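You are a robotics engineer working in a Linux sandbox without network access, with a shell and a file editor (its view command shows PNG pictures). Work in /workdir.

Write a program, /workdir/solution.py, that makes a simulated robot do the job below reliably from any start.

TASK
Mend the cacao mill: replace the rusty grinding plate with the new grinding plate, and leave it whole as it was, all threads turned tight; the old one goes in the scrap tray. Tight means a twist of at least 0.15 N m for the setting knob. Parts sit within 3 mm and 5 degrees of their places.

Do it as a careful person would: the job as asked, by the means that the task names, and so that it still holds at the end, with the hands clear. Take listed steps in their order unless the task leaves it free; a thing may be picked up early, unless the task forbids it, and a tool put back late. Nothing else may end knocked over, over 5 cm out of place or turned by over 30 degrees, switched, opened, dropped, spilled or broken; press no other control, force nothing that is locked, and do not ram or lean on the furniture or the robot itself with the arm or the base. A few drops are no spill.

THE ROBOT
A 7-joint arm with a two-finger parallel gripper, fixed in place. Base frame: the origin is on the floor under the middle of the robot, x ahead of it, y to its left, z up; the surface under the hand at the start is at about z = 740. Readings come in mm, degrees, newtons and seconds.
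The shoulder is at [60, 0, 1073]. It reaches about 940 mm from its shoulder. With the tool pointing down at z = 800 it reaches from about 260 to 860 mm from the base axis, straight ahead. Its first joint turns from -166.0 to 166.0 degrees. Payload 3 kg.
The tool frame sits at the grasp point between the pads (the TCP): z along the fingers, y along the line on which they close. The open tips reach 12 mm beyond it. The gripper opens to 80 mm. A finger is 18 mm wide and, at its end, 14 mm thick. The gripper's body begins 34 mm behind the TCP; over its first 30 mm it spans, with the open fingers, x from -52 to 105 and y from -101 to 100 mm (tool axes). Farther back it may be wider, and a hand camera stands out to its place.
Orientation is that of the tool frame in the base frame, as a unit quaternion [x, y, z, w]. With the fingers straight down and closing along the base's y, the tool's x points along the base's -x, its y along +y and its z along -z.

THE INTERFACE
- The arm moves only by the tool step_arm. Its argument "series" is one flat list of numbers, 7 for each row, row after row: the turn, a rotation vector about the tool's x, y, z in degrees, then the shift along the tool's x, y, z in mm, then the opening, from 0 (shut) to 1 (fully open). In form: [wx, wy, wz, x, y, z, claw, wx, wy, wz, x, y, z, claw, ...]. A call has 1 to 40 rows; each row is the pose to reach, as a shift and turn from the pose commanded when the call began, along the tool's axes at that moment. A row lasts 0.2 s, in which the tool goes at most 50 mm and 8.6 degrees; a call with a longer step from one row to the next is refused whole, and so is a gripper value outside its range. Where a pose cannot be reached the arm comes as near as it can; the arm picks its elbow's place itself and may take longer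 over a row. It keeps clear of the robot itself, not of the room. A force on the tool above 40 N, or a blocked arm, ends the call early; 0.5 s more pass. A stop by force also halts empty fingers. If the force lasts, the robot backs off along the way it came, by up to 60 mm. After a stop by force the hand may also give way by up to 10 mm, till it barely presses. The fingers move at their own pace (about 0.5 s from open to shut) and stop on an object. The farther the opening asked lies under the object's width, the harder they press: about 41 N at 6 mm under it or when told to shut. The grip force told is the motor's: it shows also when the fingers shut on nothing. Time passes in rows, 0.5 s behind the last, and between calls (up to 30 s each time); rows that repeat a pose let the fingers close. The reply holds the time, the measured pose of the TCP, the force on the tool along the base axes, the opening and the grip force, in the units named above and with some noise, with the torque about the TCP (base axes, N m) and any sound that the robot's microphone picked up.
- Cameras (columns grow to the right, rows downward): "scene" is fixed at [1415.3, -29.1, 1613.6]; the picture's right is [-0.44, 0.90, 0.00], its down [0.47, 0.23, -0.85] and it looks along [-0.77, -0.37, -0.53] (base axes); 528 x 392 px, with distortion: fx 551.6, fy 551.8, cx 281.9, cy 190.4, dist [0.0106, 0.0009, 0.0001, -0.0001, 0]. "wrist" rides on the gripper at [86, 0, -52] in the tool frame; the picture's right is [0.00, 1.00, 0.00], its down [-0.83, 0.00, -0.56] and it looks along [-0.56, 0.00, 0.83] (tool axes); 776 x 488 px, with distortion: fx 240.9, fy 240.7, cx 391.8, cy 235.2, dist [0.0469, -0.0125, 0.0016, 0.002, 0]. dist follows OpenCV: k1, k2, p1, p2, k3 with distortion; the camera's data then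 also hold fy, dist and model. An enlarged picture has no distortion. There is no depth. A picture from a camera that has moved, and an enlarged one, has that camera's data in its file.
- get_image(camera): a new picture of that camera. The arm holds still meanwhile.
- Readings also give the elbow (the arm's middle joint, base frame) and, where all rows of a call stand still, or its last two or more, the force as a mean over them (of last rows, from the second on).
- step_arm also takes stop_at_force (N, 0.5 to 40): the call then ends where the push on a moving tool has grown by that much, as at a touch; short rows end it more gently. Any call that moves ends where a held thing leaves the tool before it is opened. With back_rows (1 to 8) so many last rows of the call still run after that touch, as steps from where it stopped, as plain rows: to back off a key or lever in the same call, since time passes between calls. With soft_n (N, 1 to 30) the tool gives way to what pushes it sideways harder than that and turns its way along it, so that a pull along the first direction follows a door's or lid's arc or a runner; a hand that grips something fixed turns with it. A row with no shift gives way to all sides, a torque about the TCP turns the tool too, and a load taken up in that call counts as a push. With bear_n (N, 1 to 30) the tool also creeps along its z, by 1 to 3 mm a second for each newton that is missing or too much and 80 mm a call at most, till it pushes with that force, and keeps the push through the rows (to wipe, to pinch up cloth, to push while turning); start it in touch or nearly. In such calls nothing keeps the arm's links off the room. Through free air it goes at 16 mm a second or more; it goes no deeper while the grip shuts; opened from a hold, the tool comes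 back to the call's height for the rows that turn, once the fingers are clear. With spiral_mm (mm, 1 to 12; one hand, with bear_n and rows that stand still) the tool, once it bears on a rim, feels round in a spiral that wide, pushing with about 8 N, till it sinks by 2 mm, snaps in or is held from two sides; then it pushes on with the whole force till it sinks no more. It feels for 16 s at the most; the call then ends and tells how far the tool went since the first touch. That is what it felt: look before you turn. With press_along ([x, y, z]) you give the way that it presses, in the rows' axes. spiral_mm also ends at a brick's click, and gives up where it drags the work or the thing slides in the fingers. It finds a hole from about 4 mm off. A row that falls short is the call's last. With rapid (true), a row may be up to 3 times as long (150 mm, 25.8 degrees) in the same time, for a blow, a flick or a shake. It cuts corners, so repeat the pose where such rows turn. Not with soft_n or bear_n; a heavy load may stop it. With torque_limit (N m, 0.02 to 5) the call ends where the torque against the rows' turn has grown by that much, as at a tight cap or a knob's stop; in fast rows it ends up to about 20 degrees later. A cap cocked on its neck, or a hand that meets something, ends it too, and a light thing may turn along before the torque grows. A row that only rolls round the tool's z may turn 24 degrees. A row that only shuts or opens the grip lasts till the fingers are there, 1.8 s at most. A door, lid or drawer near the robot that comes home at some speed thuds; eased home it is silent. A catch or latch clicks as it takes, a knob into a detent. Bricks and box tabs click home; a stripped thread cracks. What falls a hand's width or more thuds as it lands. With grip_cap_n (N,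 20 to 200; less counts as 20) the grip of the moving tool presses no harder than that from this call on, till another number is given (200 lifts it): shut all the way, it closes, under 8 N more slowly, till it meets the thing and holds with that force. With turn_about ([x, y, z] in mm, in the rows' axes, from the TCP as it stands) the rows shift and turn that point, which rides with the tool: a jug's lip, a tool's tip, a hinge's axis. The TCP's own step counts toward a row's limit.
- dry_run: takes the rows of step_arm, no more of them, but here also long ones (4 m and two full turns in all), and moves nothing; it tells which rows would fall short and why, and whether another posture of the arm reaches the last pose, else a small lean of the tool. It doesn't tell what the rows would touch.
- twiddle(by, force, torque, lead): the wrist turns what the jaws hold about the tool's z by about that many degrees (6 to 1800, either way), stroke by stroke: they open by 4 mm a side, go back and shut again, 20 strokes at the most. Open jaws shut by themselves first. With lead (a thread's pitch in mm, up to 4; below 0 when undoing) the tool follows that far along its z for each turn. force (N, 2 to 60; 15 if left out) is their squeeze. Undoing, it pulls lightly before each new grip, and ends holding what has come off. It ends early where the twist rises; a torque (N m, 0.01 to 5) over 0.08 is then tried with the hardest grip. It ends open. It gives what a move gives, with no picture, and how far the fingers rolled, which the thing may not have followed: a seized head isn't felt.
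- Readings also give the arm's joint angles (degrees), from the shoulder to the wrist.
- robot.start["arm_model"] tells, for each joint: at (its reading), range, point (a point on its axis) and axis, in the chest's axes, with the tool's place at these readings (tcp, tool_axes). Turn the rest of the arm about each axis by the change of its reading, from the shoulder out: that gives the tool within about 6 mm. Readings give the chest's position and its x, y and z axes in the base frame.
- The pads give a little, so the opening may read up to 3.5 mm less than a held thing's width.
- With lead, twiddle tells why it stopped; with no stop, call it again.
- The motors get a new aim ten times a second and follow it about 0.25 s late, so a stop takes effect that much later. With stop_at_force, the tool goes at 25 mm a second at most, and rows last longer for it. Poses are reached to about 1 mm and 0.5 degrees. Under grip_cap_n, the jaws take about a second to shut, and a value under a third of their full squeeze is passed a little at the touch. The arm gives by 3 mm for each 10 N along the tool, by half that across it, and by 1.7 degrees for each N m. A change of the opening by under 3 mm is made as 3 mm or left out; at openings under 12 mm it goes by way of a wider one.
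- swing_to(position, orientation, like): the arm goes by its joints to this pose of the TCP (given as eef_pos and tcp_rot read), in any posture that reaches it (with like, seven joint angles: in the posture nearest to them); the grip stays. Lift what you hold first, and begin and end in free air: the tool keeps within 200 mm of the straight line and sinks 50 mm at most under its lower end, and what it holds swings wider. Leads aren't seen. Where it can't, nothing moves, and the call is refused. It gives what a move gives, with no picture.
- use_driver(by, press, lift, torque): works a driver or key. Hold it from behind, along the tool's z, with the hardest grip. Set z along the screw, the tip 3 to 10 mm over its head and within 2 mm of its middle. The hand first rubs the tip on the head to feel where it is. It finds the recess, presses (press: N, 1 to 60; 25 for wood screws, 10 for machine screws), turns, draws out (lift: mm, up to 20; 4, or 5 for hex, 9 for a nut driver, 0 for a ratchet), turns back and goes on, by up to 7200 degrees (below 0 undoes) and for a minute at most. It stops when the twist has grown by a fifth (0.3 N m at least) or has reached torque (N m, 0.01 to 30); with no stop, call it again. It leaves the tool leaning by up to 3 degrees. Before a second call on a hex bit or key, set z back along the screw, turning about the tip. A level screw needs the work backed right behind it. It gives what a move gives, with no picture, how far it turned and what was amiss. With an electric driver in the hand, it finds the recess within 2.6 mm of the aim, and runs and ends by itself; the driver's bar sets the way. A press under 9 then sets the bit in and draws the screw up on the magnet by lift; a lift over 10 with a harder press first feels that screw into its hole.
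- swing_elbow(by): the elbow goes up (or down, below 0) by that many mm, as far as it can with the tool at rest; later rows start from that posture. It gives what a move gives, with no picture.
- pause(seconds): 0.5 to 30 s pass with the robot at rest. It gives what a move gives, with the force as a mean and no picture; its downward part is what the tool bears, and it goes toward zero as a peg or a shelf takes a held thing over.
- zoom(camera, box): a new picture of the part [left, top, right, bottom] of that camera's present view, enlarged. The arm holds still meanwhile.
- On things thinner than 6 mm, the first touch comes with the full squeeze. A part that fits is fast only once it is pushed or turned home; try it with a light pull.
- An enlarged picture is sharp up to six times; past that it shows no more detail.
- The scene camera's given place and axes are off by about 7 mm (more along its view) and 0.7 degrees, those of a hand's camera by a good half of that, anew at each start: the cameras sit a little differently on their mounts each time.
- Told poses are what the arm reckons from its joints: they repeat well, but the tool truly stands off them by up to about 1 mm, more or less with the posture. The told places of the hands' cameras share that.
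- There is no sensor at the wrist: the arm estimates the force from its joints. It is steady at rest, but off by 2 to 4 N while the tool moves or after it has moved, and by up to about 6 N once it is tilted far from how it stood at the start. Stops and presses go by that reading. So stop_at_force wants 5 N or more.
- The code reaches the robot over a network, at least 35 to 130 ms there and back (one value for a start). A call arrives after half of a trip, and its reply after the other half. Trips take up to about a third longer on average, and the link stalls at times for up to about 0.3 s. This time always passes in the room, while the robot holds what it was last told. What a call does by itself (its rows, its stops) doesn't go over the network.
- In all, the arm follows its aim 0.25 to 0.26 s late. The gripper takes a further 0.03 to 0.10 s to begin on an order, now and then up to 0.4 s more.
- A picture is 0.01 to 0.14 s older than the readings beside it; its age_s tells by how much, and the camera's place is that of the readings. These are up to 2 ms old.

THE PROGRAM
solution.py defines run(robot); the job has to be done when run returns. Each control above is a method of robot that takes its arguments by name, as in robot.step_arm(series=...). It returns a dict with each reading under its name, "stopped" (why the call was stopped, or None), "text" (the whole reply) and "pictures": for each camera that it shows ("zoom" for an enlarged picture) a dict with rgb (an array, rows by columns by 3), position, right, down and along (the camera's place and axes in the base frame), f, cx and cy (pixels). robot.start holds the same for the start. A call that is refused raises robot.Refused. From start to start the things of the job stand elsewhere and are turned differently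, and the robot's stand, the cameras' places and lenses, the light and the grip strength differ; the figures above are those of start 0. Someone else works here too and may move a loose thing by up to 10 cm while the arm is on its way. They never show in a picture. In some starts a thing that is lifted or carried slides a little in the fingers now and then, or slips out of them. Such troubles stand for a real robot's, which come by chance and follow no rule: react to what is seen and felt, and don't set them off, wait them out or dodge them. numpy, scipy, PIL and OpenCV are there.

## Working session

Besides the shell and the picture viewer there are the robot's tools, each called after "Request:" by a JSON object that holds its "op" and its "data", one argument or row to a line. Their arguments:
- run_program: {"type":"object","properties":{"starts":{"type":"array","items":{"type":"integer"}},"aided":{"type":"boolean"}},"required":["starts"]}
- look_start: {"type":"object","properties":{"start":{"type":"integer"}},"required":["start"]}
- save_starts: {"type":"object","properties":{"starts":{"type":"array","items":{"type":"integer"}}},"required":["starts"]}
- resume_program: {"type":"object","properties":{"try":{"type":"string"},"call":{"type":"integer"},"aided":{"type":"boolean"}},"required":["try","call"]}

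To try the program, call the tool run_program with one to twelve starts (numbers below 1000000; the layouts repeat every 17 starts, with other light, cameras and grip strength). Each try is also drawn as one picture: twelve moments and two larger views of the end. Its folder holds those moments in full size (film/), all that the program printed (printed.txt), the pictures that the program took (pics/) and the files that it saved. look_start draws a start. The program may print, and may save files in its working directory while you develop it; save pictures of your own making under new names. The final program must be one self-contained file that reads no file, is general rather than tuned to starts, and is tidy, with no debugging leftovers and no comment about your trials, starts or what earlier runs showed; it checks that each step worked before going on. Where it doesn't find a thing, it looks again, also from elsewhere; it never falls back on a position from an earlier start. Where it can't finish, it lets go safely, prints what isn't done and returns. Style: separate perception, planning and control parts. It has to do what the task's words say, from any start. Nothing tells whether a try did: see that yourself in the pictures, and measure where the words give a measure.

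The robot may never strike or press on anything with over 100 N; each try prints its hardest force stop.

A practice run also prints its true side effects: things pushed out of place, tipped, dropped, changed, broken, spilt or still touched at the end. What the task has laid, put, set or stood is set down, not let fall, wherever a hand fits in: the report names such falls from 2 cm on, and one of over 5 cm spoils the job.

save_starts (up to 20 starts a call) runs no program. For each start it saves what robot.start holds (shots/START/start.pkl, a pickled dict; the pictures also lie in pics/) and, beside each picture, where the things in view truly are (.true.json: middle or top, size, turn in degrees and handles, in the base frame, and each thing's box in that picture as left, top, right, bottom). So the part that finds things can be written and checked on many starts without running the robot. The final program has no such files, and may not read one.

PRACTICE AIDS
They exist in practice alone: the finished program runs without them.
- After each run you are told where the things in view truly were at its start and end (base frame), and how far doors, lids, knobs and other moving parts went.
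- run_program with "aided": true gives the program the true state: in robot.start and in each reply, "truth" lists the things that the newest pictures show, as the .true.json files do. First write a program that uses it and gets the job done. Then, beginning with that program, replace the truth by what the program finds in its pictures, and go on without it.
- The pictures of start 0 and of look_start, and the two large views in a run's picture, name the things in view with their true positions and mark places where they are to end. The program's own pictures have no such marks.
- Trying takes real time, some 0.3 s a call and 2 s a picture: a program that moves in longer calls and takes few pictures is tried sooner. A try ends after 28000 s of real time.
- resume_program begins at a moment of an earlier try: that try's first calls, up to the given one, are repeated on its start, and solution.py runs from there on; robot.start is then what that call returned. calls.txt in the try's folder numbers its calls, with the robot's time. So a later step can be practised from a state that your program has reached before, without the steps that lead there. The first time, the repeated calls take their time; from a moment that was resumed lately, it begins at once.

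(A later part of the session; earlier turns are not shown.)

Request:
{"op": "run_program", "data": {
  "starts": [1,5,6,7,11,4],
  "aided": true
}}

```text
start 1: the program ran to its end; ended at 0 s after 1 calls; force stops 0; side effects: none; picture: runs/010_start1/film.png
truly, at the start (base frame, mm): grinding plate middle [638.0, 185.0, 755.0], turned -44.0 degrees; mill runner middle [783.0, 95.0, 851.0], turned 90.0 degrees; copper hopper middle [783.0, 95.0, 850.0], turned 90.0 degrees; mill crank middle [783.0, 135.0, 898.0], turned 90.0 degrees; setting knob middle [783.0, 95.0, 905.0], turned 90.0 degrees; rusty grinding plate middle [783.0, 95.0, 806.0], turned 90.0 degrees; scrap top [823.0, 375.0, 756.0], turned 90.0 degrees; leaflet middle [469.0, 210.0, 873.0], turned 91.0 degrees
truly, at the end (base frame, mm): grinding plate middle [638.0, 185.0, 755.0], turned -44.0 degrees; mill runner middle [783.0, 95.0, 851.0], turned 90.0 degrees; copper hopper middle [783.0, 95.0, 850.0], turned 90.0 degrees; mill crank middle [783.0, 135.0, 898.0], turned 90.0 degrees; setting knob middle [783.0, 95.0, 905.0], turned 90.0 degrees; rusty grinding plate middle [783.0, 95.0, 806.0], turned 90.0 degrees; scrap top [823.0, 375.0, 756.0], turned 90.0 degrees; leaflet middle [469.0, 210.0, 873.0], turned 91.0 degrees
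Traceback (most recent call last):
  File "solution.py", line 665, in run
    try: Job(robot).run()
         ~~~~~~~~~~~~~~^^
  File "solution.py", line 640, in run
    s.travel(P[s.plan.cheapest(c, 'survey')]); s.shot('survey'); s.say('survey'); leaf()
    ~~~~~~~~^^^^^^^^^^^^^^^^^^^^^^^^^^^^^^^^^
  File "solution.py", line 538, in travel
    if not a.follow(path + [goal]): s.say('travel fell short', goal.p.round(), goal.hand_angles.round()); raise Trouble('travel')
           ~~~~~~~~^^^^^^^^^^^^^^^
  File "solution.py", line 432, in follow
    self.read(self.robot.step_arm(series=[float(v) for v in series], **options))
              ~~~~~~~~~~~~~~~~~~~^^^^^^^^^^^^^^^^^^^^^^^^^^^^^^^^^^^^^^^^^^^^^^
Refused: 1.00125 is not a number from 0 to 1
END

start 5: the program ran to its end; ended at 305 s after 81 calls; force stops 0; side effects: none; picture: runs/010_start5/film.png
truly, at the start (base frame, mm): grinding plate middle [650.0, 492.0, 758.0], turned 13.0 degrees; mill runner middle [517.0, 655.0, 851.0], turned -90.0 degrees; copper hopper middle [517.0, 655.0, 850.0], turned -90.0 degrees; mill crank middle [517.0, 615.0, 898.0], turned -90.0 degrees; setting knob middle [517.0, 655.0, 905.0], turned -90.0 degrees; rusty grinding plate middle [517.0, 655.0, 806.0], turned -90.0 degrees; scrap top [477.0, 375.0, 756.0], turned -90.0 degrees; scrap tray middle [477.0, 375.0, 762.0], turned -90.0 degrees
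truly, at the end (base frame, mm): grinding plate middle [651.0, 492.0, 757.0], turned 13.0 degrees; mill runner middle [362.0, 745.0, 789.0], turned -90.0 degrees; copper hopper middle [362.0, 745.0, 788.0], turned -90.0 degrees; mill crank middle [421.0, 505.0, 775.0], turned 0.0 degrees; rusty grinding plate middle [517.0, 655.0, 806.0], turned -90.0 degrees; cacao mill work board middle [477.0, 655.0, 746.0], turned -90.0 degrees; cacao mill stand middle [517.0, 655.0, 830.0], turned -90.0 degrees
eld []
 220.9 twiddle it has come off its thread and is still held -540.0 tcp [517.9 654.3 928.1] [-108.6    0.4    0.1] q [  44   66   28   39  -26   79 -189] F [ 0.1 -0.9 -0.8] o 28.4 gap 104
 222.3 gripped setting knob tcp [518.  654.3 928.1] [-108.6    0.4    0.1] q [  44   66   28   39  -26   79 -189] F [ 0.1 -0.9 -0.8] o 28.4 gap 104
       held lifted setting knob err [-0.2 -0.3 -0.5] yaw 0 tilt 0 0.0
park cost 1.8280108006578935 [  30. -155.    0.]
       held over spot setting knob err [-0.1 -0.9 -0.4] yaw 0 tilt 0 0.0
 233.4 down False -0.1 tcp [361.6 624.7 773. ] [-108.6    0.4    0.1] q [  50   51   16   89  -19   43 -176] F [0.6 1.  0.8] o 28.4 gap 82
       placed err [0. 0. 0.] 0
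cost 2.388317546289456
 253.7 gripped crank tcp [517.1 654.7 890.4] [89.8 -0.3 -0. ] q [ 58  64  -6  44   6  72 -36] F [-1.3  1.6 -1.2] o 29.7 gap 76
       held lifted crank err [-0.2 -0.1  0. ] yaw 0 tilt 5 5.2
park cost 2.0385911167508306 [ 150. -135.    0.]
       held over spot crank err [-0.4  0.5  0.1] yaw 0 tilt 1 0.2
 267.7 down False 0.6 tcp [381.5 504.9 765.5] [-179.9   -5.4    0. ] q [  54   37    4  116  -16   24 -109] F [0.2 0.2 0.4] o 29.7 gap 110
       placed err [-0.5  0.   0. ] 0
cost 0.7693315676449495
 288.1 gripped runner tcp [517. 655. 891.] [89.7  9.8 -0.1] q [ 55  54  -2  63   9  55 -40] F [ 0.4 -0.4 -0.3] o 15.8 gap 76
       held lifted runner err [-0.2  0.2 -0.7] yaw 0 tilt 0 0.1
park cost 3.0384468129829183 [ -90. -155.    0.]
       held over spot runner err [ 0.   0.5 -0.6] yaw 0 tilt 0 0.1
 301.8 down False 0.5 tcp [361.8 745.1 829. ] [89.7  9.9  0. ] q [ 68  61  -1  62   6  48 -26] F [-0.1  0.7 -1.7] o 15.8 gap 121
       placed err [ 0.   0.  -0.5] 0
cost 2.5444324908304057
Traceback (most recent call last):
  File "solution.py", line 665, in run
    try: Job(robot).run()
         ~~~~~~~~~~~~~~^^
  File "solution.py", line 649, in run
    s.mill_pick(OLD_PLATE)
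    ~~~~~~~~~~~^^^^^^^^^^^
  File "solution.py", line 567, in mill_pick
    s.pick(th, g, max(h, 45), min(80, th.width + 24))
    ~~~~~~^^^^^^^^^^^^^^^^^^^^^^^^^^^^^^^^^^^^^^^^^^^
  File "solution.py", line 544, in pick
    s.travel(g.raised(hover)); s.shot('hover ' + th.name, s.bench.where[th] @ [0, 0, 12 if th is not RUNNER else 50], 60)
    ~~~~~~~~^^^^^^^^^^^^^^^^^
  File "solution.py", line 537, in travel
    path = s.plan.route(a.aim, y, goal, s.balls())
  File "solution.py", line 382, in route
    raise Trouble("no clear route")
<run_path>.Trouble: no clear route
END

start 6: the program ran to its end; ended at 8 s after 3 calls; force stops 0; side effects: none; picture: runs/010_start6/film.png
truly, at the start (base frame, mm): grinding plate middle [462.0, 527.0, 760.0], turned -168.0 degrees; mill runner middle [699.0, 409.0, 851.0], turned 135.0 degrees; copper hopper middle [699.0, 409.0, 850.0], turned 135.0 degrees; mill crank middle [670.0, 437.0, 898.0], turned 135.0 degrees; setting knob middle [699.0, 409.0, 905.0], turned 135.0 degrees; rusty grinding plate middle [699.0, 409.0, 806.0], turned 135.0 degrees; scrap top [529.0, 635.0, 756.0], turned 135.0 degrees; leaflet middle [479.0, 147.0, 873.0], turned 143.0 degrees
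truly, at the end (base frame, mm): grinding plate middle [462.0, 527.0, 760.0], turned -168.0 degrees; mill runner middle [699.0, 409.0, 851.0], turned 135.0 degrees; copper hopper middle [699.0, 409.0, 850.0], turned 135.0 degrees; mill crank middle [670.0, 437.0, 898.0], turned 135.0 degrees; setting knob middle [699.0, 409.0, 905.0], turned 135.0 degrees; rusty grinding plate middle [699.0, 409.0, 806.0], turned 135.0 degrees; scrap top [529.0, 635.0, 756.0], turned 135.0 degrees; cacao mill stand middle [699.0, 409.0, 830.0], turned 135.0 degrees; cacao mill work board middle [727.0, 437.0, 746.0], turned 135.0 degrees; scrap tray middle [529.0, 635.0, 762.0], turned 135.0 degrees; leaflet middle [479.0, 147.0, 873.0], turned 143.0 degrees
   8.0 survey tcp [ 579.9  452.1 1128.6] [-149.9    0.2   -0.1] q [  39   25    2   75   -1   80 -168] F [-0.4 -0.4  1.4] o 80.0 gap 278
Traceback (most recent call last):
  File "solution.py", line 665, in run
    try: Job(robot).run()
         ~~~~~~~~~~~~~~^^
  File "solution.py", line 646, in run
    s.travel(p); s.shot('calib'); s.shot('calibzoom', M @ [0, 0, 30], 125); s.say('calib'); leaf()
    ~~~~~~~~^^^
  File "solution.py", line 537, in travel
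    path = s.plan.route(a.aim, y, goal, s.balls())
  File "solution.py", line 382, in route
    raise Trouble("no clear route")
<run_path>.Trouble: no clear route
END

start 7: the program ran to its end; ended at 339 s after 100 calls; force stops 0; side effects: none; picture: runs/010_start7/film.png
truly, at the start (base frame, mm): grinding plate middle [737.0, 449.0, 760.0], turned -161.0 degrees; mill runner middle [503.0, 581.0, 851.0], turned -45.0 degrees; copper hopper middle [503.0, 581.0, 850.0], turned -45.0 degrees; mill crank middle [532.0, 553.0, 898.0], turned -45.0 degrees; setting knob middle [503.0, 581.0, 905.0], turned -45.0 degrees; rusty grinding plate middle [503.0, 581.0, 806.0], turned -45.0 degrees; scrap top [673.0, 355.0, 756.0], turned -45.0 degrees
truly, at the end (base frame, mm): grinding plate middle [737.0, 449.0, 760.0], turned -161.0 degrees; mill runner middle [499.0, 393.0, 789.0], turned -45.0 degrees; copper hopper middle [499.0, 393.0, 788.0], turned -45.0 degrees; mill crank middle [330.0, 648.0, 775.0], turned -135.0 degrees; rusty grinding plate middle [673.0, 355.0, 764.0], turned -60.0 degrees; scrap top [673.0, 355.0, 756.0], turned -45.0 degrees; scrap tray middle [673.0, 355.0, 762.0], turned -45.0 degrees; cacao mill stand middle [503.0, 581.0, 830.0], turned -45.0 degrees; cacao mill work board middle [475.0, 553.0, 746.0], turned -45.0 degrees; folded teal t-shirt middle [870.0, 138.0, 771.0], turned -44.0 degrees; folded white t-shirt middle [867.0, 139.0, 750.0], turned -46.0 degrees; yellow t-shirt middle [1033.0, 325.0, 768.0], its own corners (two of the hem, then the upper outer ends) [[976.0, 293.0, 742.0], [1058.0, 252.0, 742.0], [1098.0, 254.0, 741.0], [944.0, 352.0, 741.0]], the middle of its top edge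 [1118.0, 380.0, 742.0], 20% lying open; leaflet middle [790.0, 717.0, 873.0], turned -37.0 degrees
-37   66 -190] F [-1.9 -1.5 -0.4] o 26.6 gap 104
       held lifted setting knob err [-0.2 -0.1 -0.4] yaw 0 tilt 1 0.0
park cost 1.9453388331452615 [-310. -135.    0.]
       held over spot setting knob err [ 0.6 -0.   0.5] yaw 0 tilt 1 0.0
 234.0 down False -0.2 tcp [188.  704.6 774.3] [-98.9  -0.6  -0.1] q [  50   62   40   81  -45   52 -159] F [-1.3 -1.4  0.3] o 26.6 gap 194
       placed err [-0.3  0.3  0. ] 0
cost 0.8260181632343703
 254.8 gripped crank tcp [503.8 581.1 890.2] [-45.    0.1   0.4] q [59 44 -8 80  7 56 94] F [-1.1 -1.1 -1.5] o 29.8 gap 76
       held lifted crank err [-0.1 -0.1 -0.8] yaw 0 tilt 5 5.0
park cost 1.3637544948535925 [-170.  -35.    0.]
       held over spot crank err [ 0.1 -0.3 -0.3] yaw 0 tilt 1 0.1
 273.6 down False 0.8 tcp [357.9 676.3 765.6] [-134.9    5.3    0.4] q [  45   67   33   66  -34   62 -145] F [-3.4 -1.5 -0.8] o 29.8 gap 65
       placed err [-0.1 -0.5  0. ] 0
cost 2.0988909614418957e-08
 289.6 gripped runner tcp [503.2 581.2 889.7] [135.1   0.3  -0. ] q [ 36  46  22  80 -19  58 -73] F [-0.5  0.2 -1.7] o 15.8 gap 75
       held lifted runner err [0.5 0.3 0. ] yaw 0 tilt 0 0.1
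park cost 1.5516598434634281 [ 130. -135.    0.]
       held over spot runner err [-0.2  0.3 -0.4] yaw 0 tilt 0 0.1
 302.5 down False 0.1 tcp [499.6 393.6 827.3] [135.1   0.3  -0. ] q [ 21  30  21 118 -18  35 -81] F [-3.6 -2.8 -2.1] o 15.8 gap 140
       placed err [-0.5 -0.6 -0.5] 0
cost 2.427234167218729
 321.9 gripped rusty plate tcp [503.1 580.9 815.2] [-30. -42.   0.] q [36 62 12 64 32 71 59] F [-1.8 -1.   0.6] o 55.0 gap 41
       held lifted rusty plate err [-0.4 -0.2  0.1] yaw 0 tilt 0 0.1
tray cost 0.23724516395062395
       held over spot rusty plate err [-0.7 -0.4  0.2] yaw 0 tilt 0 0.1
 335.8 down False 0.0 tcp [673.1 355.5 773.2] [-44.9 -42.1  -0. ] q [18 65  5 62 35 76 50] F [-1.9 -1.1  0.1] o 55.0 gap 63
       placed err [0. 0. 0.] 0
Traceback (most recent call last):
  File "solution.py", line 665, in run
    try: Job(robot).run()
         ~~~~~~~~~~~~~~^^
  File "solution.py", line 660, in run
    s.insert(NEW_PLATE, s.bench_pick(NEW_PLATE, [s.myaw + k for k in (0, 90, 180, 270)]))
                        ~~~~~~~~~~~~^^^^^^^^^^^^^^^^^^^^^^^^^^^^^^^^^^^^^^^^^^^^^^^^^^^^
  File "solution.py", line 610, in bench_pick
    k = s.plan.cheapest(c, th.name); g, d = O[k]; print('cost', c[k])
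  File "solution.py", line 344, in cheapest
    raise Trouble(f"no clear way to {what}")
<run_path>.Trouble: no clear way to new plate
END

start 11: the program ran to its end; ended at 0 s after 1 calls; force stops 0; side effects: none; picture: runs/010_start11/film.png
truly, at the start (base frame, mm): grinding plate middle [469.0, -568.0, 760.0], turned -136.0 degrees; mill runner middle [705.0, -467.0, 851.0], turned -180.0 degrees; copper hopper middle [705.0, -467.0, 850.0], turned -180.0 degrees; mill crank middle [665.0, -467.0, 898.0], turned -180.0 degrees; setting knob middle [705.0, -467.0, 905.0], turned -180.0 degrees; rusty grinding plate middle [705.0, -467.0, 806.0], turned -180.0 degrees; scrap top [425.0, -427.0, 756.0], turned -180.0 degrees; folded teal t-shirt middle [132.0, -413.0, 771.0], turned -179.0 degrees; folded white t-shirt middle [135.0, -411.0, 750.0], turned 179.0 degrees; yellow t-shirt middle [149.0, -660.0, 768.0], its own corners (two of the hem, then the upper outer ends) [[167.0, -597.0, 742.0], [80.0, -626.0, 742.0], [53.0, -656.0, 741.0], [232.0, -616.0, 741.0]], the middle of its top edge [128.0, -760.0, 742.0], 20% lying open
truly, at the end (base frame, mm): grinding plate middle [469.0, -568.0, 760.0], turned -136.0 degrees; mill runner middle [705.0, -467.0, 851.0], turned -180.0 degrees; copper hopper middle [705.0, -467.0, 850.0], turned -180.0 degrees; mill crank middle [665.0, -467.0, 898.0], turned -180.0 degrees; setting knob middle [705.0, -467.0, 905.0], turned -180.0 degrees; rusty grinding plate middle [705.0, -467.0, 806.0], turned -180.0 degrees; scrap top [425.0, -427.0, 756.0], turned -180.0 degrees; folded teal t-shirt middle [132.0, -413.0, 771.0], turned -179.0 degrees; folded white t-shirt middle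 [135.0, -411.0, 750.0], turned 179.0 degrees; yellow t-shirt middle [149.0, -660.0, 768.0], its own corners (two of the hem, then the upper outer ends) [[167.0, -597.0, 742.0], [80.0, -626.0, 742.0], [53.0, -656.0, 741.0], [232.0, -616.0, 741.0]], the middle of its top edge [128.0, -760.0, 742.0], 20% lying open
Traceback (most recent call last):
  File "solution.py", line 665, in run
    try: Job(robot).run()
         ~~~~~~~~~~~~~~^^
  File "solution.py", line 640, in run
    s.travel(P[s.plan.cheapest(c, 'survey')]); s.shot('survey'); s.say('survey'); leaf()
    ~~~~~~~~^^^^^^^^^^^^^^^^^^^^^^^^^^^^^^^^^
  File "solution.py", line 538, in travel
    if not a.follow(path + [goal]): s.say('travel fell short', goal.p.round(), goal.hand_angles.round()); raise Trouble('travel')
           ~~~~~~~~^^^^^^^^^^^^^^^
  File "solution.py", line 432, in follow
    self.read(self.robot.step_arm(series=[float(v) for v in series], **options))
              ~~~~~~~~~~~~~~~~~~~^^^^^^^^^^^^^^^^^^^^^^^^^^^^^^^^^^^^^^^^^^^^^^
Refused: 1.00125 is not a number from 0 to 1
END

start 4: the program ran to its end; ended at 656 s after 228 calls; force stops 0; side effects: none; picture: runs/010_start4/film.png
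truly, at the start (base frame, mm): grinding plate middle [668.0, 47.0, 760.0], turned 168.0 degrees; mill runner middle [793.0, 133.0, 851.0], turned -135.0 degrees; copper hopper middle [793.0, 133.0, 850.0], turned -135.0 degrees; mill crank middle [765.0, 105.0, 898.0], turned -135.0 degrees; setting knob middle [793.0, 133.0, 905.0], turned -135.0 degrees; rusty grinding plate middle [793.0, 133.0, 806.0], turned -135.0 degrees; scrap top [726.0, -101.0, 756.0], turned 172.0 degrees
truly, at the end (base frame, mm): grinding plate middle [793.0, 133.0, 806.0], turned 134.0 degrees; mill runner middle [793.0, 133.0, 851.0], turned -135.0 degrees; copper hopper middle [791.0, 132.0, 850.0], turned -135.0 degrees; mill crank middle [764.0, 106.0, 899.0], turned -137.0 degrees; setting knob middle [793.0, 133.0, 904.0], turned 173.0 degrees; cacao mill stand middle [793.0, 133.0, 830.0], turned -135.0 degrees; cacao mill work board middle [765.0, 161.0, 746.0], turned -135.0 degrees; scrap tray middle [727.0, -101.0, 762.0], turned 172.0 degrees; leaflet middle [1019.0, -114.0, 873.0], turned -137.0 degrees
 o 55.2 gap 43
       held in new plate err [-0.1 -0.9 -0.1] yaw 0 tilt 0 0.0
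       seated err [ 0. -1.  0.] 0 0
cost 0.06326243416450175
 394.4 gripped runner tcp [563.1 -76.5 827.4] [-44.    0.1  -0.1] q [  4  19 -12 135   8  26  29] F [-2.4  1.1  0.3] o 15.8 gap 94
       held lifted runner err [-0.2 -0.8 -0.8] yaw 0 tilt 0 0.1
       held over mill runner err [-0.1  0.1 -0.2] yaw 0 tilt 0 0.3
 417.6 inserted runner False 0.3 tcp [793.1 133.1 889.2] [-45.   -0.   -0.3] q [15 47 -6 75  5 59 53] F [-1.6  1.3 -1.8] o 15.8 gap 75
       held in runner err [ 0.2 -0.6  0.2] yaw 0 tilt 0 0.3
       seated err [ 0.   0.  -0.5] 0 0
cost 1.0000000299446965
 436.5 gripped crank tcp [634.8 192.8 765.9] [44.8  0.2 -0.2] q [ 10  39   8 113 -11  29 -19] F [-0.6  0.8  1.1] o 29.6 gap 80
       held lifted crank err [ 0.3 -0.9 -0.2] yaw 0 tilt 0 0.0
       held over mill crank err [ 0.  -0.2 -0.1] yaw 0 tilt 0 0.0
 453.2 inserted crank True -1.2 tcp [793.2 132.9 889.7] [44.8  0.2 -0.2] q [  4  47   8  75  -7  58 -31] F [-1.2  1.2  4.1] o 29.6 gap 75
       held in crank err [-0.4 -0.1  0.2] yaw 0 tilt 0 0.0
       seated err [1.2 0.2 0.5] 0 5
cost 2.1274036058971753
 469.8 gripped setting knob tcp [761.9 319.9 772.6] [52.   0.2 -0.2] q [ 19  65  10  60 -11  55 -23] F [-0.5  0.5  1.6] o 27.1 gap 91
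       held lifted setting knob err [ 0.4 -0.5 -0.1] yaw 0 tilt 0 0.0
       held over mill setting knob err [-0.3  0.3 -0. ] yaw 0 tilt 0 0.2
 485.6 inserted setting knob False 7.7 tcp [792.8 132.6 921.3] [53.   0.3 -0.2] q [  3  45  10  74  -8  61 -39] F [-0.4  1.7  2.5] o 26.5 gap 107
       held in setting knob err [ 0.1  0.3 -0.7] yaw -4 tilt 0 0.2
 547.2 twiddle None 1050.0 [-0.18, -0.16, 0.03] tcp [793.4 132.9 917.6] [-97.5   0.1  -0.1] q [ 21  46 -15  74  12  62 102] F [-1.2  0.5  0.6] o 41.8 gap 104
[([793.0, 133.0, 908.0], 64.0, 0), ([764.0, 104.0, 897.0], -135.0, 5)]
 606.5 twiddle None 900.0 [-0.15, -0.12, 0.12] tcp [793.2 133.  914.9] [-98.3  -0.3   0.5] q [ 21  46 -15  75  13  60 102] F [-2.4  1.1  1.2] o 42.1 gap 100
[([793.0, 133.0, 905.0], -115.0, 0), ([764.0, 105.0, 897.0], -136.0, 3)]
   !! 652.8 the twist at the wrist rose to the torque asked for []
 652.8 twiddle the twist at the wrist rose to the torque asked for 428.0 [0.0, -0.03, 0.01] tcp [794.  134.3 913.2] [59.9  0.  -0.2] q [  2  46  11  74 -10  61 -45] F [-0.9  0.4 -0.2] o 42.5 gap 99
[([793.0, 133.0, 904.0], 173.0, 0), ([764.0, 106.0, 899.0], -137.0, 0)]
       seated err [ 0.  0. -1.] 136 0
END
```

```bash
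cd /workdir; ls runs
```

```text
002_start0
003_start0
004_start0
005_start0
006_start0
007_start0
008_start0
009_start0
010_start1
010_start11
010_start4
010_start5
010_start6
010_start7
```

```bash
cd /workdir; ls; ls dev dev/src runs; cat dev/src/00_head.py dev/src/10_things.py
```

```text
dev
pics
runs
shots
solution.py
start0
dev:
base.py
mont.py
ov.py
src
stub.py

dev/src:
00_head.py
10_things.py
30_planning.py
40_control.py

runs:
002_start0
003_start0
004_start0
005_start0
006_start0
007_start0
008_start0
009_start0
010_start1
010_start11
010_start4
010_start5
010_start6
010_start7
"""Mend the cacao mill: swap the rusty grinding plate for the new one.

The mill is a stack on a fixed spindle: plate, runner (which carries the hopper), crank and
setting knob.  The upper parts are taken off and parked on the work board, the plates are
exchanged with the hand leaning so that the spindle passes between the gripper and its
camera, and the stack is rebuilt.  Lengths are in mm, angles in degrees, forces in N.
"""
import itertools
import math
from dataclasses import dataclass, field

import cv2
import numpy as np
from scipy.spatial.transform import Rotation


class Trouble(Exception):
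    """A step could not be done."""


class Slipped(Trouble):
    """The held part has left the fingers."""


# =============================================================================================
# Geometry
# =============================================================================================

UP = np.array([0.0, 0.0, 1.0])


def turn(axis, degrees):
    return Rotation.from_euler(axis, degrees, degrees=True).as_matrix()


def wrap(angle, period=360.0):
    return (angle + period / 2) % period - period / 2


def heading(yaw):
    return np.array([math.cos(math.radians(yaw)), math.sin(math.radians(yaw)), 0.0])


def azimuth(vector):
    return math.degrees(math.atan2(vector[1], vector[0]))


def unit(vectors):
    return vectors / np.maximum(np.linalg.norm(vectors, axis=-1, keepdims=True), 1e-9)


def apart(a, b):
    """Level distance between two points."""
    return float(np.hypot(a[0] - b[0], a[1] - b[1]))


class Pose:
    """A rigid frame: origin p, axes in the columns of R."""

    def __init__(self, p=(0, 0, 0), R=None):
        self.p = np.array(p, float)
        self.R = np.eye(3) if R is None else np.array(R, float)

    @classmethod
    def level(cls, p, yaw):
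        return cls(p, turn("z", yaw))

    @classmethod
    def hand(cls, p, yaw, lean=0.0, roll=0.0):
        """A tool pose, fingers down.  The camera faces `yaw`; a negative lean raises it."""
        return cls(p, turn("ZYX", [yaw, -lean, roll]) @ turn("y", 180))

    def __matmul__(self, other):
        if isinstance(other, Pose):
            return Pose(self.p + self.R @ other.p, self.R @ other.R)
        return np.asarray(other, float) @ self.R.T + self.p

    def inverse(self):
        return Pose(-self.R.T @ self.p, self.R.T)

    def shifted(self, by):
        return Pose(self.p + by, self.R)

    def raised(self, by):
        return Pose(self.p + by * UP, self.R)

    def angle_to(self, other):
        return math.degrees(Rotation.from_matrix(self.R.T @ other.R).magnitude())

    @property
    def yaw(self):
        return azimuth(self.R[:, 0])

    @property
    def tilt(self):
        return math.degrees(math.acos(np.clip(self.R[2, 2], -1, 1)))

    @property
    def hand_angles(self):
        """Yaw, lean and roll of a tool pose."""
        angles = Rotation.from_matrix(self.R @ turn("y", -180)).as_euler("ZYX", degrees=True)
        return angles * [1, -1, 1]


class Box:
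    def __init__(self, low, high, pose=Pose()):
        self.low, self.high, self.pose = np.array(low, float), np.array(high, float), pose

    def placed(self, pose):
        return Box(self.low, self.high, pose @ self.pose)

    def distance(self, points):
        local = (points - self.pose.p) @ self.pose.R
        out = np.maximum(self.low - local, local - self.high)
        return np.linalg.norm(np.maximum(out, 0), axis=-1) + np.minimum(out.max(axis=-1), 0)


class Drum:
    """A cylinder about its frame's z, hollow where it has a bore."""

    def __init__(self, radius, bottom, top, bore=0.0, pose=Pose()):
        self.radius, self.bottom, self.top, self.bore, self.pose = radius, bottom, top, bore, pose

    def placed(self, pose):
        return Drum(self.radius, self.bottom, self.top, self.bore, pose @ self.pose)

    def distance(self, points):
        local = (points - self.pose.p) @ self.pose.R
        r, z = np.hypot(local[..., 0], local[..., 1]), local[..., 2]
        side = np.maximum(r - self.radius, self.bore - r) if self.bore else r - self.radius
        end = np.maximum(z - self.top, self.bottom - z)
        outside = np.hypot(np.maximum(side, 0), np.maximum(end, 0))
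        return outside + np.minimum(np.maximum(side, end), 0)


# =============================================================================================
# The things of the job.  Each has its origin under its axis, and z up as it sits on the mill.
# =============================================================================================

CAMERA_AT = np.array([86.0, 0.0, -52.0])
TABLE_Z, BOARD_THICKNESS = 740.0, 12.0
SPINDLE_TOP, THREAD_PITCH = 156.0, 1.25


@dataclass(eq=False)
class Thing:
    name: str
    solids: list
    symmetry: float = 0.0       # the turn about z that leaves it the same; 0 for any
    seat: float = 0.0           # height of its origin on the mill, over the board
    grip_height: float = 0.0
    width: float = 0.0          # between the fingers
    grip_yaws: tuple = ()
    leans: tuple = (0,)
    balls: list = field(default_factory=list)
    footprint: list = field(default_factory=list)


ANY_YAW = tuple(range(0, 360, 15))
STAND = Thing("stand", [Box((-75, -75, 0), (75, 75, 10)), Drum(64, 0, 24), Drum(24, 0, 46),
                        Drum(4, 0, SPINDLE_TOP)], symmetry=90)
TRAY = Thing("scrap tray", [Box((-60, -60, 0), (60, 60, 20))], symmetry=90)
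LEAFLET = Thing("leaflet", [Box((-210, -12, 0), (210, 0, 300), Pose((0, 0, 0), turn("x", 28))),
                            Box((-210, -200, 0), (210, -70, 130))], symmetry=360)
KNOB = Thing("setting knob", [Drum(14.5, 0, 24)], seat=141, grip_height=21, width=28.3,
             grip_yaws=ANY_YAW, balls=[(0, 0, 12, 17)], footprint=[(0, 0, 15)])
CRANK = Thing("crank", [Box((-15, -15, 0), (15, 15, 16)), Box((15, -8, 0), (90, 8, 6)),
                        Drum(12, 6, 46, pose=Pose((81, 0, 0)))],
              symmetry=360, seat=125, grip_height=14, width=29.4, grip_yaws=(0, 180),
              balls=[(0, 0, 12, 20), (30, 0, 5, 10), (55, 0, 5, 10), (81, 0, 10, 15), (81, 0, 35, 15)],
              footprint=[(0, 0, 21), (42, 0, 14), (81, 0, 14)])
RUNNER = Thing("runner", [Drum(29.5, 0, 56), Drum(12, 0, 75)], symmetry=90, seat=62,
               grip_height=76, width=15.7, grip_yaws=(0, 90, 180, 270), leans=(0, 10, -10, 18, -18),
               balls=[(x, y, z, 16) for x, y in ((16, 0), (-16, 0), (0, 16), (0, -16)) for z in (14, 42)],
               footprint=[(0, 0, 30)])
PLATE_SHAPE = dict(solids=[Drum(28, 0, 16)], symmetry=90, seat=46, grip_height=17, width=55.4,
                   grip_yaws=ANY_YAW, leans=(-42,), footprint=[(0, 0, 28)],
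                   balls=[(x, y, 8, 13) for x, y in ((17, 0), (-17, 0), (0, 17), (0, -17))])
OLD_PLATE = Thing("rusty plate", **PLATE_SHAPE)
NEW_PLATE = Thing("new plate", **PLATE_SHAPE)


class Bench:
    """Where the things are believed to be."""

    def __init__(self):
        self.where = {}
        self.board = None       # a Box
        self.crank_yaw = None

    @property
    def level(self):
        return self.where[STAND].p[2]

    def seat(self, part, yaw):
        return Pose.level(self.where[STAND].p + part.seat * UP, yaw)

    def on_mill(self, part):
        return part in self.where and apart(self.where[part].p, self.where[STAND].p) < 12

    def obstacles(self, ignore=()):
        return [solid.placed(pose) for thing, pose in self.where.items() if thing not in ignore
                for solid in thing.solids]
```

```bash
cd /workdir; cat dev/src/30_planning.py dev/src/40_control.py
```

```text
# =============================================================================================
# Planning
# =============================================================================================

class Kinematics:
    """The arm's joints, from the robot's own model, and balls that cover its links."""

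    def __init__(self, start):
        model = start["arm_model"]
        origin, axes = np.array(start["chest position"]), np.array(start["chest axes"])
        self.at = np.array(model["at"], float)
        self.low, self.high = np.array(model["range"], float).T
        self.points = origin + np.array(model["point"]) @ axes
        self.axes = unit(np.array(model["axis"]) @ axes)
        self.tool = Pose(start["eef_pos"], Rotation.from_quat(start["tcp_rot"]).as_matrix())
        self.shoulder = self.points[0]
        elbow, wrist, flange = self.points[3], self.points[5], self.points[6]
        hinge, forearm, pitch, spin = self.axes[3:]
        balls = [(3, elbow + side * hinge, 62) for side in (-40, 40)]
        balls += [(4, wrist - back * forearm, 58) for back in (200, 260, 320)]
        balls += [(4, wrist - back * forearm + side * pitch, 45)
                  for back in (0, 60, 120) for side in (-60, 0, 60)]
        balls += [(5, wrist, 55)] + [(5, flange - back * spin, 56) for back in (50, 100, 130)]
        self.ball_links = [link for link, _, _ in balls]
        self.ball_centres = np.array([centre for _, centre, _ in balls])
        self.ball_radii = np.array([radius for _, _, radius in balls], float)

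    def motions(self, joints):
        """How each link has moved from the model's posture, for rows of joint angles."""
        R, p = np.tile(np.eye(3), (len(joints), 1, 1)), np.zeros((len(joints), 3))
        links = []
        for point, axis, change in zip(self.points, self.axes, np.radians(joints - self.at).T):
            step = Rotation.from_rotvec(change[:, None] * axis).as_matrix()
            p = p + np.einsum("nij,nj->ni", R, point - step @ point)
            R = R @ step
            links.append((R, p))
        return links

    def balls(self, joints):
        links = self.motions(joints)
        return np.stack([links[k][0] @ centre + links[k][1]
                         for k, centre in zip(self.ball_links, self.ball_centres)], axis=1)

    def bearing(self, point):
        return azimuth(point - self.shoulder)

    def wound_yaw(self, pose):
        """The tool's yaw, counted within the travel of the last joint."""
        middle = self.bearing(pose.p) - (self.low[6] + self.high[6]) / 2
        return middle + wrap(pose.hand_angles[0] - middle)

    def solve(self, poses):
        """Elbow-up joint angles for the poses, and whether each one is reached."""
        goal = np.array([pose.p for pose in poses])
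        angles = np.array([pose.hand_angles for pose in poses])
        joints = np.tile([0.0, 25, 0, 100, 0, 55, 0], (len(poses), 1))
        joints[:, 0] = [self.bearing(p) for p in goal]
        joints[:, 6] = joints[:, 0] - [self.wound_yaw(pose) for pose in poses]
        rest = np.array([0, 0, 0.3, 0, 0.08, 0, 0])
        for share in np.clip(np.linspace(-0.2, 2.0, 26), 0, 1):
            axes = turn("ZYX", angles * [1, -share, share]) @ turn("y", 180)
            links = self.motions(joints)
            R, p = links[-1]
            tcp = R @ self.tool.p + p
            twist = Rotation.from_matrix(axes @ (R @ self.tool.R).transpose(0, 2, 1)).as_rotvec()
            error = np.hstack([(goal - tcp) / 300, twist])
            jacobian = np.zeros((len(poses), 6, 7))
            for k, (R, p) in enumerate(links):
                axis = R @ self.axes[k]
                jacobian[:, :3, k] = np.cross(axis, tcp - (R @ self.points[k] + p)) / 300
                jacobian[:, 3:, k] = axis
            across = jacobian.transpose(0, 2, 1)
            inverse = across @ np.linalg.inv(jacobian @ across + 1e-3 * np.eye(6))
            drift = -rest * np.radians(joints)
            error_left = error - np.einsum("nij,nj->ni", jacobian, drift)
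            step = drift + np.einsum("nij,nj->ni", inverse, error_left)
            step /= np.maximum(1, np.abs(step).max(axis=1, keepdims=True) / 0.4)
            joints = np.clip(joints + np.degrees(step), self.low, self.high)
        return joints, np.linalg.norm(error, axis=1) < 0.012

    def strain(self, joints):
        """A cost for postures near a joint's end, a stretched elbow or a straight wrist."""
        room = np.minimum(joints - self.low, self.high - joints).min(axis=1)
        cost = (np.maximum(0, 35 - room) / 15) ** 2
        cost += (np.maximum(0, 65 - joints[:, 3]) / 20) ** 2
        cost += (np.maximum(0, 28 - np.hypot(joints[:, 5], 0.25 * joints[:, 4])) / 10) ** 2
        cost += (joints[:, 2] / 50) ** 2 + (joints[:, 4] / 120) ** 2
        return np.where((room < 8) | (joints[:, 3] < 36), np.inf, cost)


def hand_balls(opening):
    """Balls (x, y, z, radius in the tool frame) that cover the gripper and its camera."""
    balls = [(0, y, z, r) for y in range(-84, 85, 21) for z, r in ((-54, 21), (-78, 25), (-102, 30))]
    balls += [(-40, 0, -57, 20), (-40, 0, -72, 20), (92, 0, -66, 21), (58, 0, -83, 12)]
    for side in (-1, 1):
        balls += [(0, side * (opening / 2 + 7), 2, 12), (0, side * (opening / 2 + 14), -20, 14)]
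    return np.array(balls, float)


def clearance(centres, radii, obstacles):
    """The least gap between balls (rows of them, one row for a pose) and the obstacles."""
    gap = np.full(centres.shape[:-1], 1e3)
    for obstacle in obstacles:
        gap = np.minimum(gap, obstacle.distance(centres) - radii)
    return gap.min(axis=-1)


class Planner:
    """Chooses grips, viewpoints, parking places and routes that are in reach and clear."""

    HAND_GAP, ARM_GAP, ROUTE_GAP = 6.0, 20.0, 22.0

    def __init__(self, kinematics, bench):
        self.kinematics, self.bench = kinematics, bench

    def hand_gaps(self, poses, balls, obstacles):
        centres = np.array([pose @ balls[:, :3] for pose in poses])
        return clearance(centres, balls[:, 3], obstacles)

    def arm_gaps(self, joints):
        balls = self.kinematics.balls(joints)
        return clearance(balls, self.kinematics.ball_radii, self.bench.obstacles())

    def costs(self, options, opening=80.0, ignore=()):
        """The cost of each option, a list of tool poses that all have to be taken."""
        poses = [pose for option in options for pose in option]
        joints, reached = self.kinematics.solve(poses)
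        hand = self.hand_gaps(poses, hand_balls(opening), self.bench.obstacles(ignore))
        arm = self.arm_gaps(joints)
        cost = self.kinematics.strain(joints)
        cost += (np.maximum(0, 30 - hand) / 12) ** 2 + (np.maximum(0, 65 - arm) / 15) ** 2
        cost[~reached | (hand < self.HAND_GAP) | (arm < self.ARM_GAP)] = np.inf
        ends = np.cumsum([len(option) for option in options])
        return np.array([part.max() for part in np.split(cost, ends[:-1])])

    @staticmethod
    def cheapest(costs, what):
        if not np.isfinite(costs).any():
            raise Trouble(f"no clear way to {what}")
        return int(np.argmin(costs))

    def viewpoints(self, point, distance, leans=(-40, -20, 0, 15)):
        """Tool poses that show `point` clear of the fingers, with their costs."""
        poses = []
        for yaw, lean, aside in itertools.product(range(0, 360, 15), leans, (0, 14)):
            R = Pose.hand((0, 0, 0), yaw, lean).R
            sight = turn("y", -4 - aside) @ (0, 0, 1)
            poses.append(Pose(point - R @ (CAMERA_AT + distance * sight), R))
        costs = self.costs([[pose] for pose in poses])
        costs[self.hand_gaps(poses, hand_balls(80), self.bench.obstacles()) < 30] = np.inf
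        return poses, costs

    def route(self, start, start_yaw, goal, balls):
        """Tool poses from start to goal: up, across and down, as low as is safe."""
        first = np.r_[start.p, start_yaw, start.hand_angles[1:]]
        last = np.r_[goal.p, self.kinematics.wound_yaw(goal), goal.hand_angles[1:]]
        obstacles = self.bench.obstacles()
        ends = self.hand_gaps([start, goal], balls, obstacles)
        lifts = sorted(itertools.product(range(0, 400, 25), repeat=2), key=sum)
        tried = 0
        for rise, fall in lifts:
            top = [first + [0, 0, rise, 0, 0, 0], last + [0, 0, fall, 0, 0, 0]]
            across = self.leg(*top, eased=False)
            gaps = self.hand_gaps(across, balls, obstacles)
            near = np.linalg.norm(top[1][:3] - top[0][:3]) < 15 and start.angle_to(goal) < 12
            if gaps.min() < (min(ends.min() - 3, self.ROUTE_GAP) if near else self.ROUTE_GAP):
                continue
            path = self.leg(first, top[0]) + self.leg(*top) + self.leg(top[1], last)
            if self.hand_gaps(path, balls, obstacles).min() < min(ends.min() - 3, self.HAND_GAP):
                continue
            joints, reached = self.kinematics.solve(path)
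            if reached.all() and self.arm_gaps(joints).min() > self.ARM_GAP:
                return path
            tried += 1
            if tried > 40:
                break
        raise Trouble("no clear route")

    @staticmethod
    def leg(first, last, eased=True):
        """Poses from one (x, y, z, yaw, lean, roll) to another, one for each row of a move."""
        change = last - first
        length = max(np.linalg.norm(change[:3]) / 28, np.abs(change[3:]).sum() / 7.5)
        if length < 1e-3:
            return [Pose.hand(last[:3], *last[3:])]
        count = math.ceil(length) + 2
        steps = np.minimum(np.minimum(np.arange(count) + 0.5, np.arange(count)[::-1] + 0.5), 2)
        shares = np.cumsum(steps) / steps.sum() if eased else np.linspace(0, 1, 2 * count)
        return [Pose.hand(at[:3], *at[3:]) for at in first + shares[:, None] * change]


# =============================================================================================
# Control
# =============================================================================================

class Arm:
    """Moves the tool and works the fingers, and keeps the newest readings."""

    FULL_OPENING = 80.0
    TOUCH = 5.0

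    def __init__(self, robot):
        self.robot = robot
        self.claw = robot.start["opening"] / self.FULL_OPENING
        self.read(robot.start)
        self.aim = self.pose

    def read(self, reply):
        self.pose = Pose(reply["eef_pos"], Rotation.from_quat(reply["tcp_rot"]).as_matrix())
        self.joints = np.array(reply["joint angles"], float)
        self.force = np.array(reply.get("mean force") or reply["ft_force"], float)
        self.opening = reply["opening"]
        self.stopped = reply["stopped"]

    def follow(self, poses, **options):
        """Runs through the poses, one for a row.  Tells whether the last one was reached."""
        poses = list(poses)
        while poses:
            back, series, count = self.aim.inverse(), [], 0
            for pose in poses[:40]:
                row = back @ pose
                twist = Rotation.from_matrix(row.R).as_rotvec(degrees=True)
                if np.linalg.norm(twist) > 120:
                    break
                series += [*twist, *row.p, self.claw]
                count += 1
            self.read(self.robot.step_arm(series=[float(v) for v in series], **options))
            self.aim, poses = poses[count - 1], poses[count:]
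            if self.stopped or np.linalg.norm(self.aim.p - self.pose.p) > 8:
                self.aim = self.pose
                return False
            if np.linalg.norm(self.force) < 7 and not options:
                self.aim = self.between(self.aim, self.pose, 0.3)
        return True

    @staticmethod
    def between(a, b, share):
        twist = Rotation.from_matrix(a.R.T @ b.R).as_rotvec()
        return Pose(a.p + share * (b.p - a.p), a.R @ Rotation.from_rotvec(share * twist).as_matrix())

    def line(self, goal, step=12.0, **options):
        """A straight move, `step` mm for a row."""
        count = max(1, math.ceil(np.linalg.norm(goal.p - self.aim.p) / step),
                    math.ceil(self.aim.angle_to(goal) / 5))
        poses = [self.between(self.aim, goal, (k + 1) / count) for k in range(count)]
        return self.follow(poses + [goal], **options)

    def settle(self, goal, within=0.45):
        """Trims the aim till the measured pose is at the goal."""
        self.line(goal)
        for _ in range(4):
            if np.linalg.norm(goal.p - self.pose.p) < within and goal.angle_to(self.pose) < 0.3:
                break
            self.line(goal)

    def feel(self, goal, step=2.0, force=TOUCH):
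        """Moves toward the goal till something is in the way.  Tells whether it got there."""
        for _ in range(8):
            before = self.pose.p
            if self.line(goal, step, stop_at_force=force):
                return True
            if np.linalg.norm(self.pose.p - before) < 1.0:
                break
        return False

    def spiral(self, width, force=8.0):
        """Presses straight down and feels round for a hole."""
        along = [float(v) for v in self.aim.R.T @ -UP]
        self.follow([self.aim] * 10, bear_n=force, spiral_mm=width, press_along=along)
        self.aim = self.pose

    def jaws(self, opening):
        self.claw = float(np.clip(opening / self.FULL_OPENING, 0, 1))
        self.follow([self.aim] * 4)

    def twiddle(self, **options):
        reply = self.robot.twiddle(**options)
        self.read(reply)
        self.aim = self.pose
        self.claw = 0.0 if reply["finger_force"] > 5 else self.opening / self.FULL_OPENING
        return reply
```

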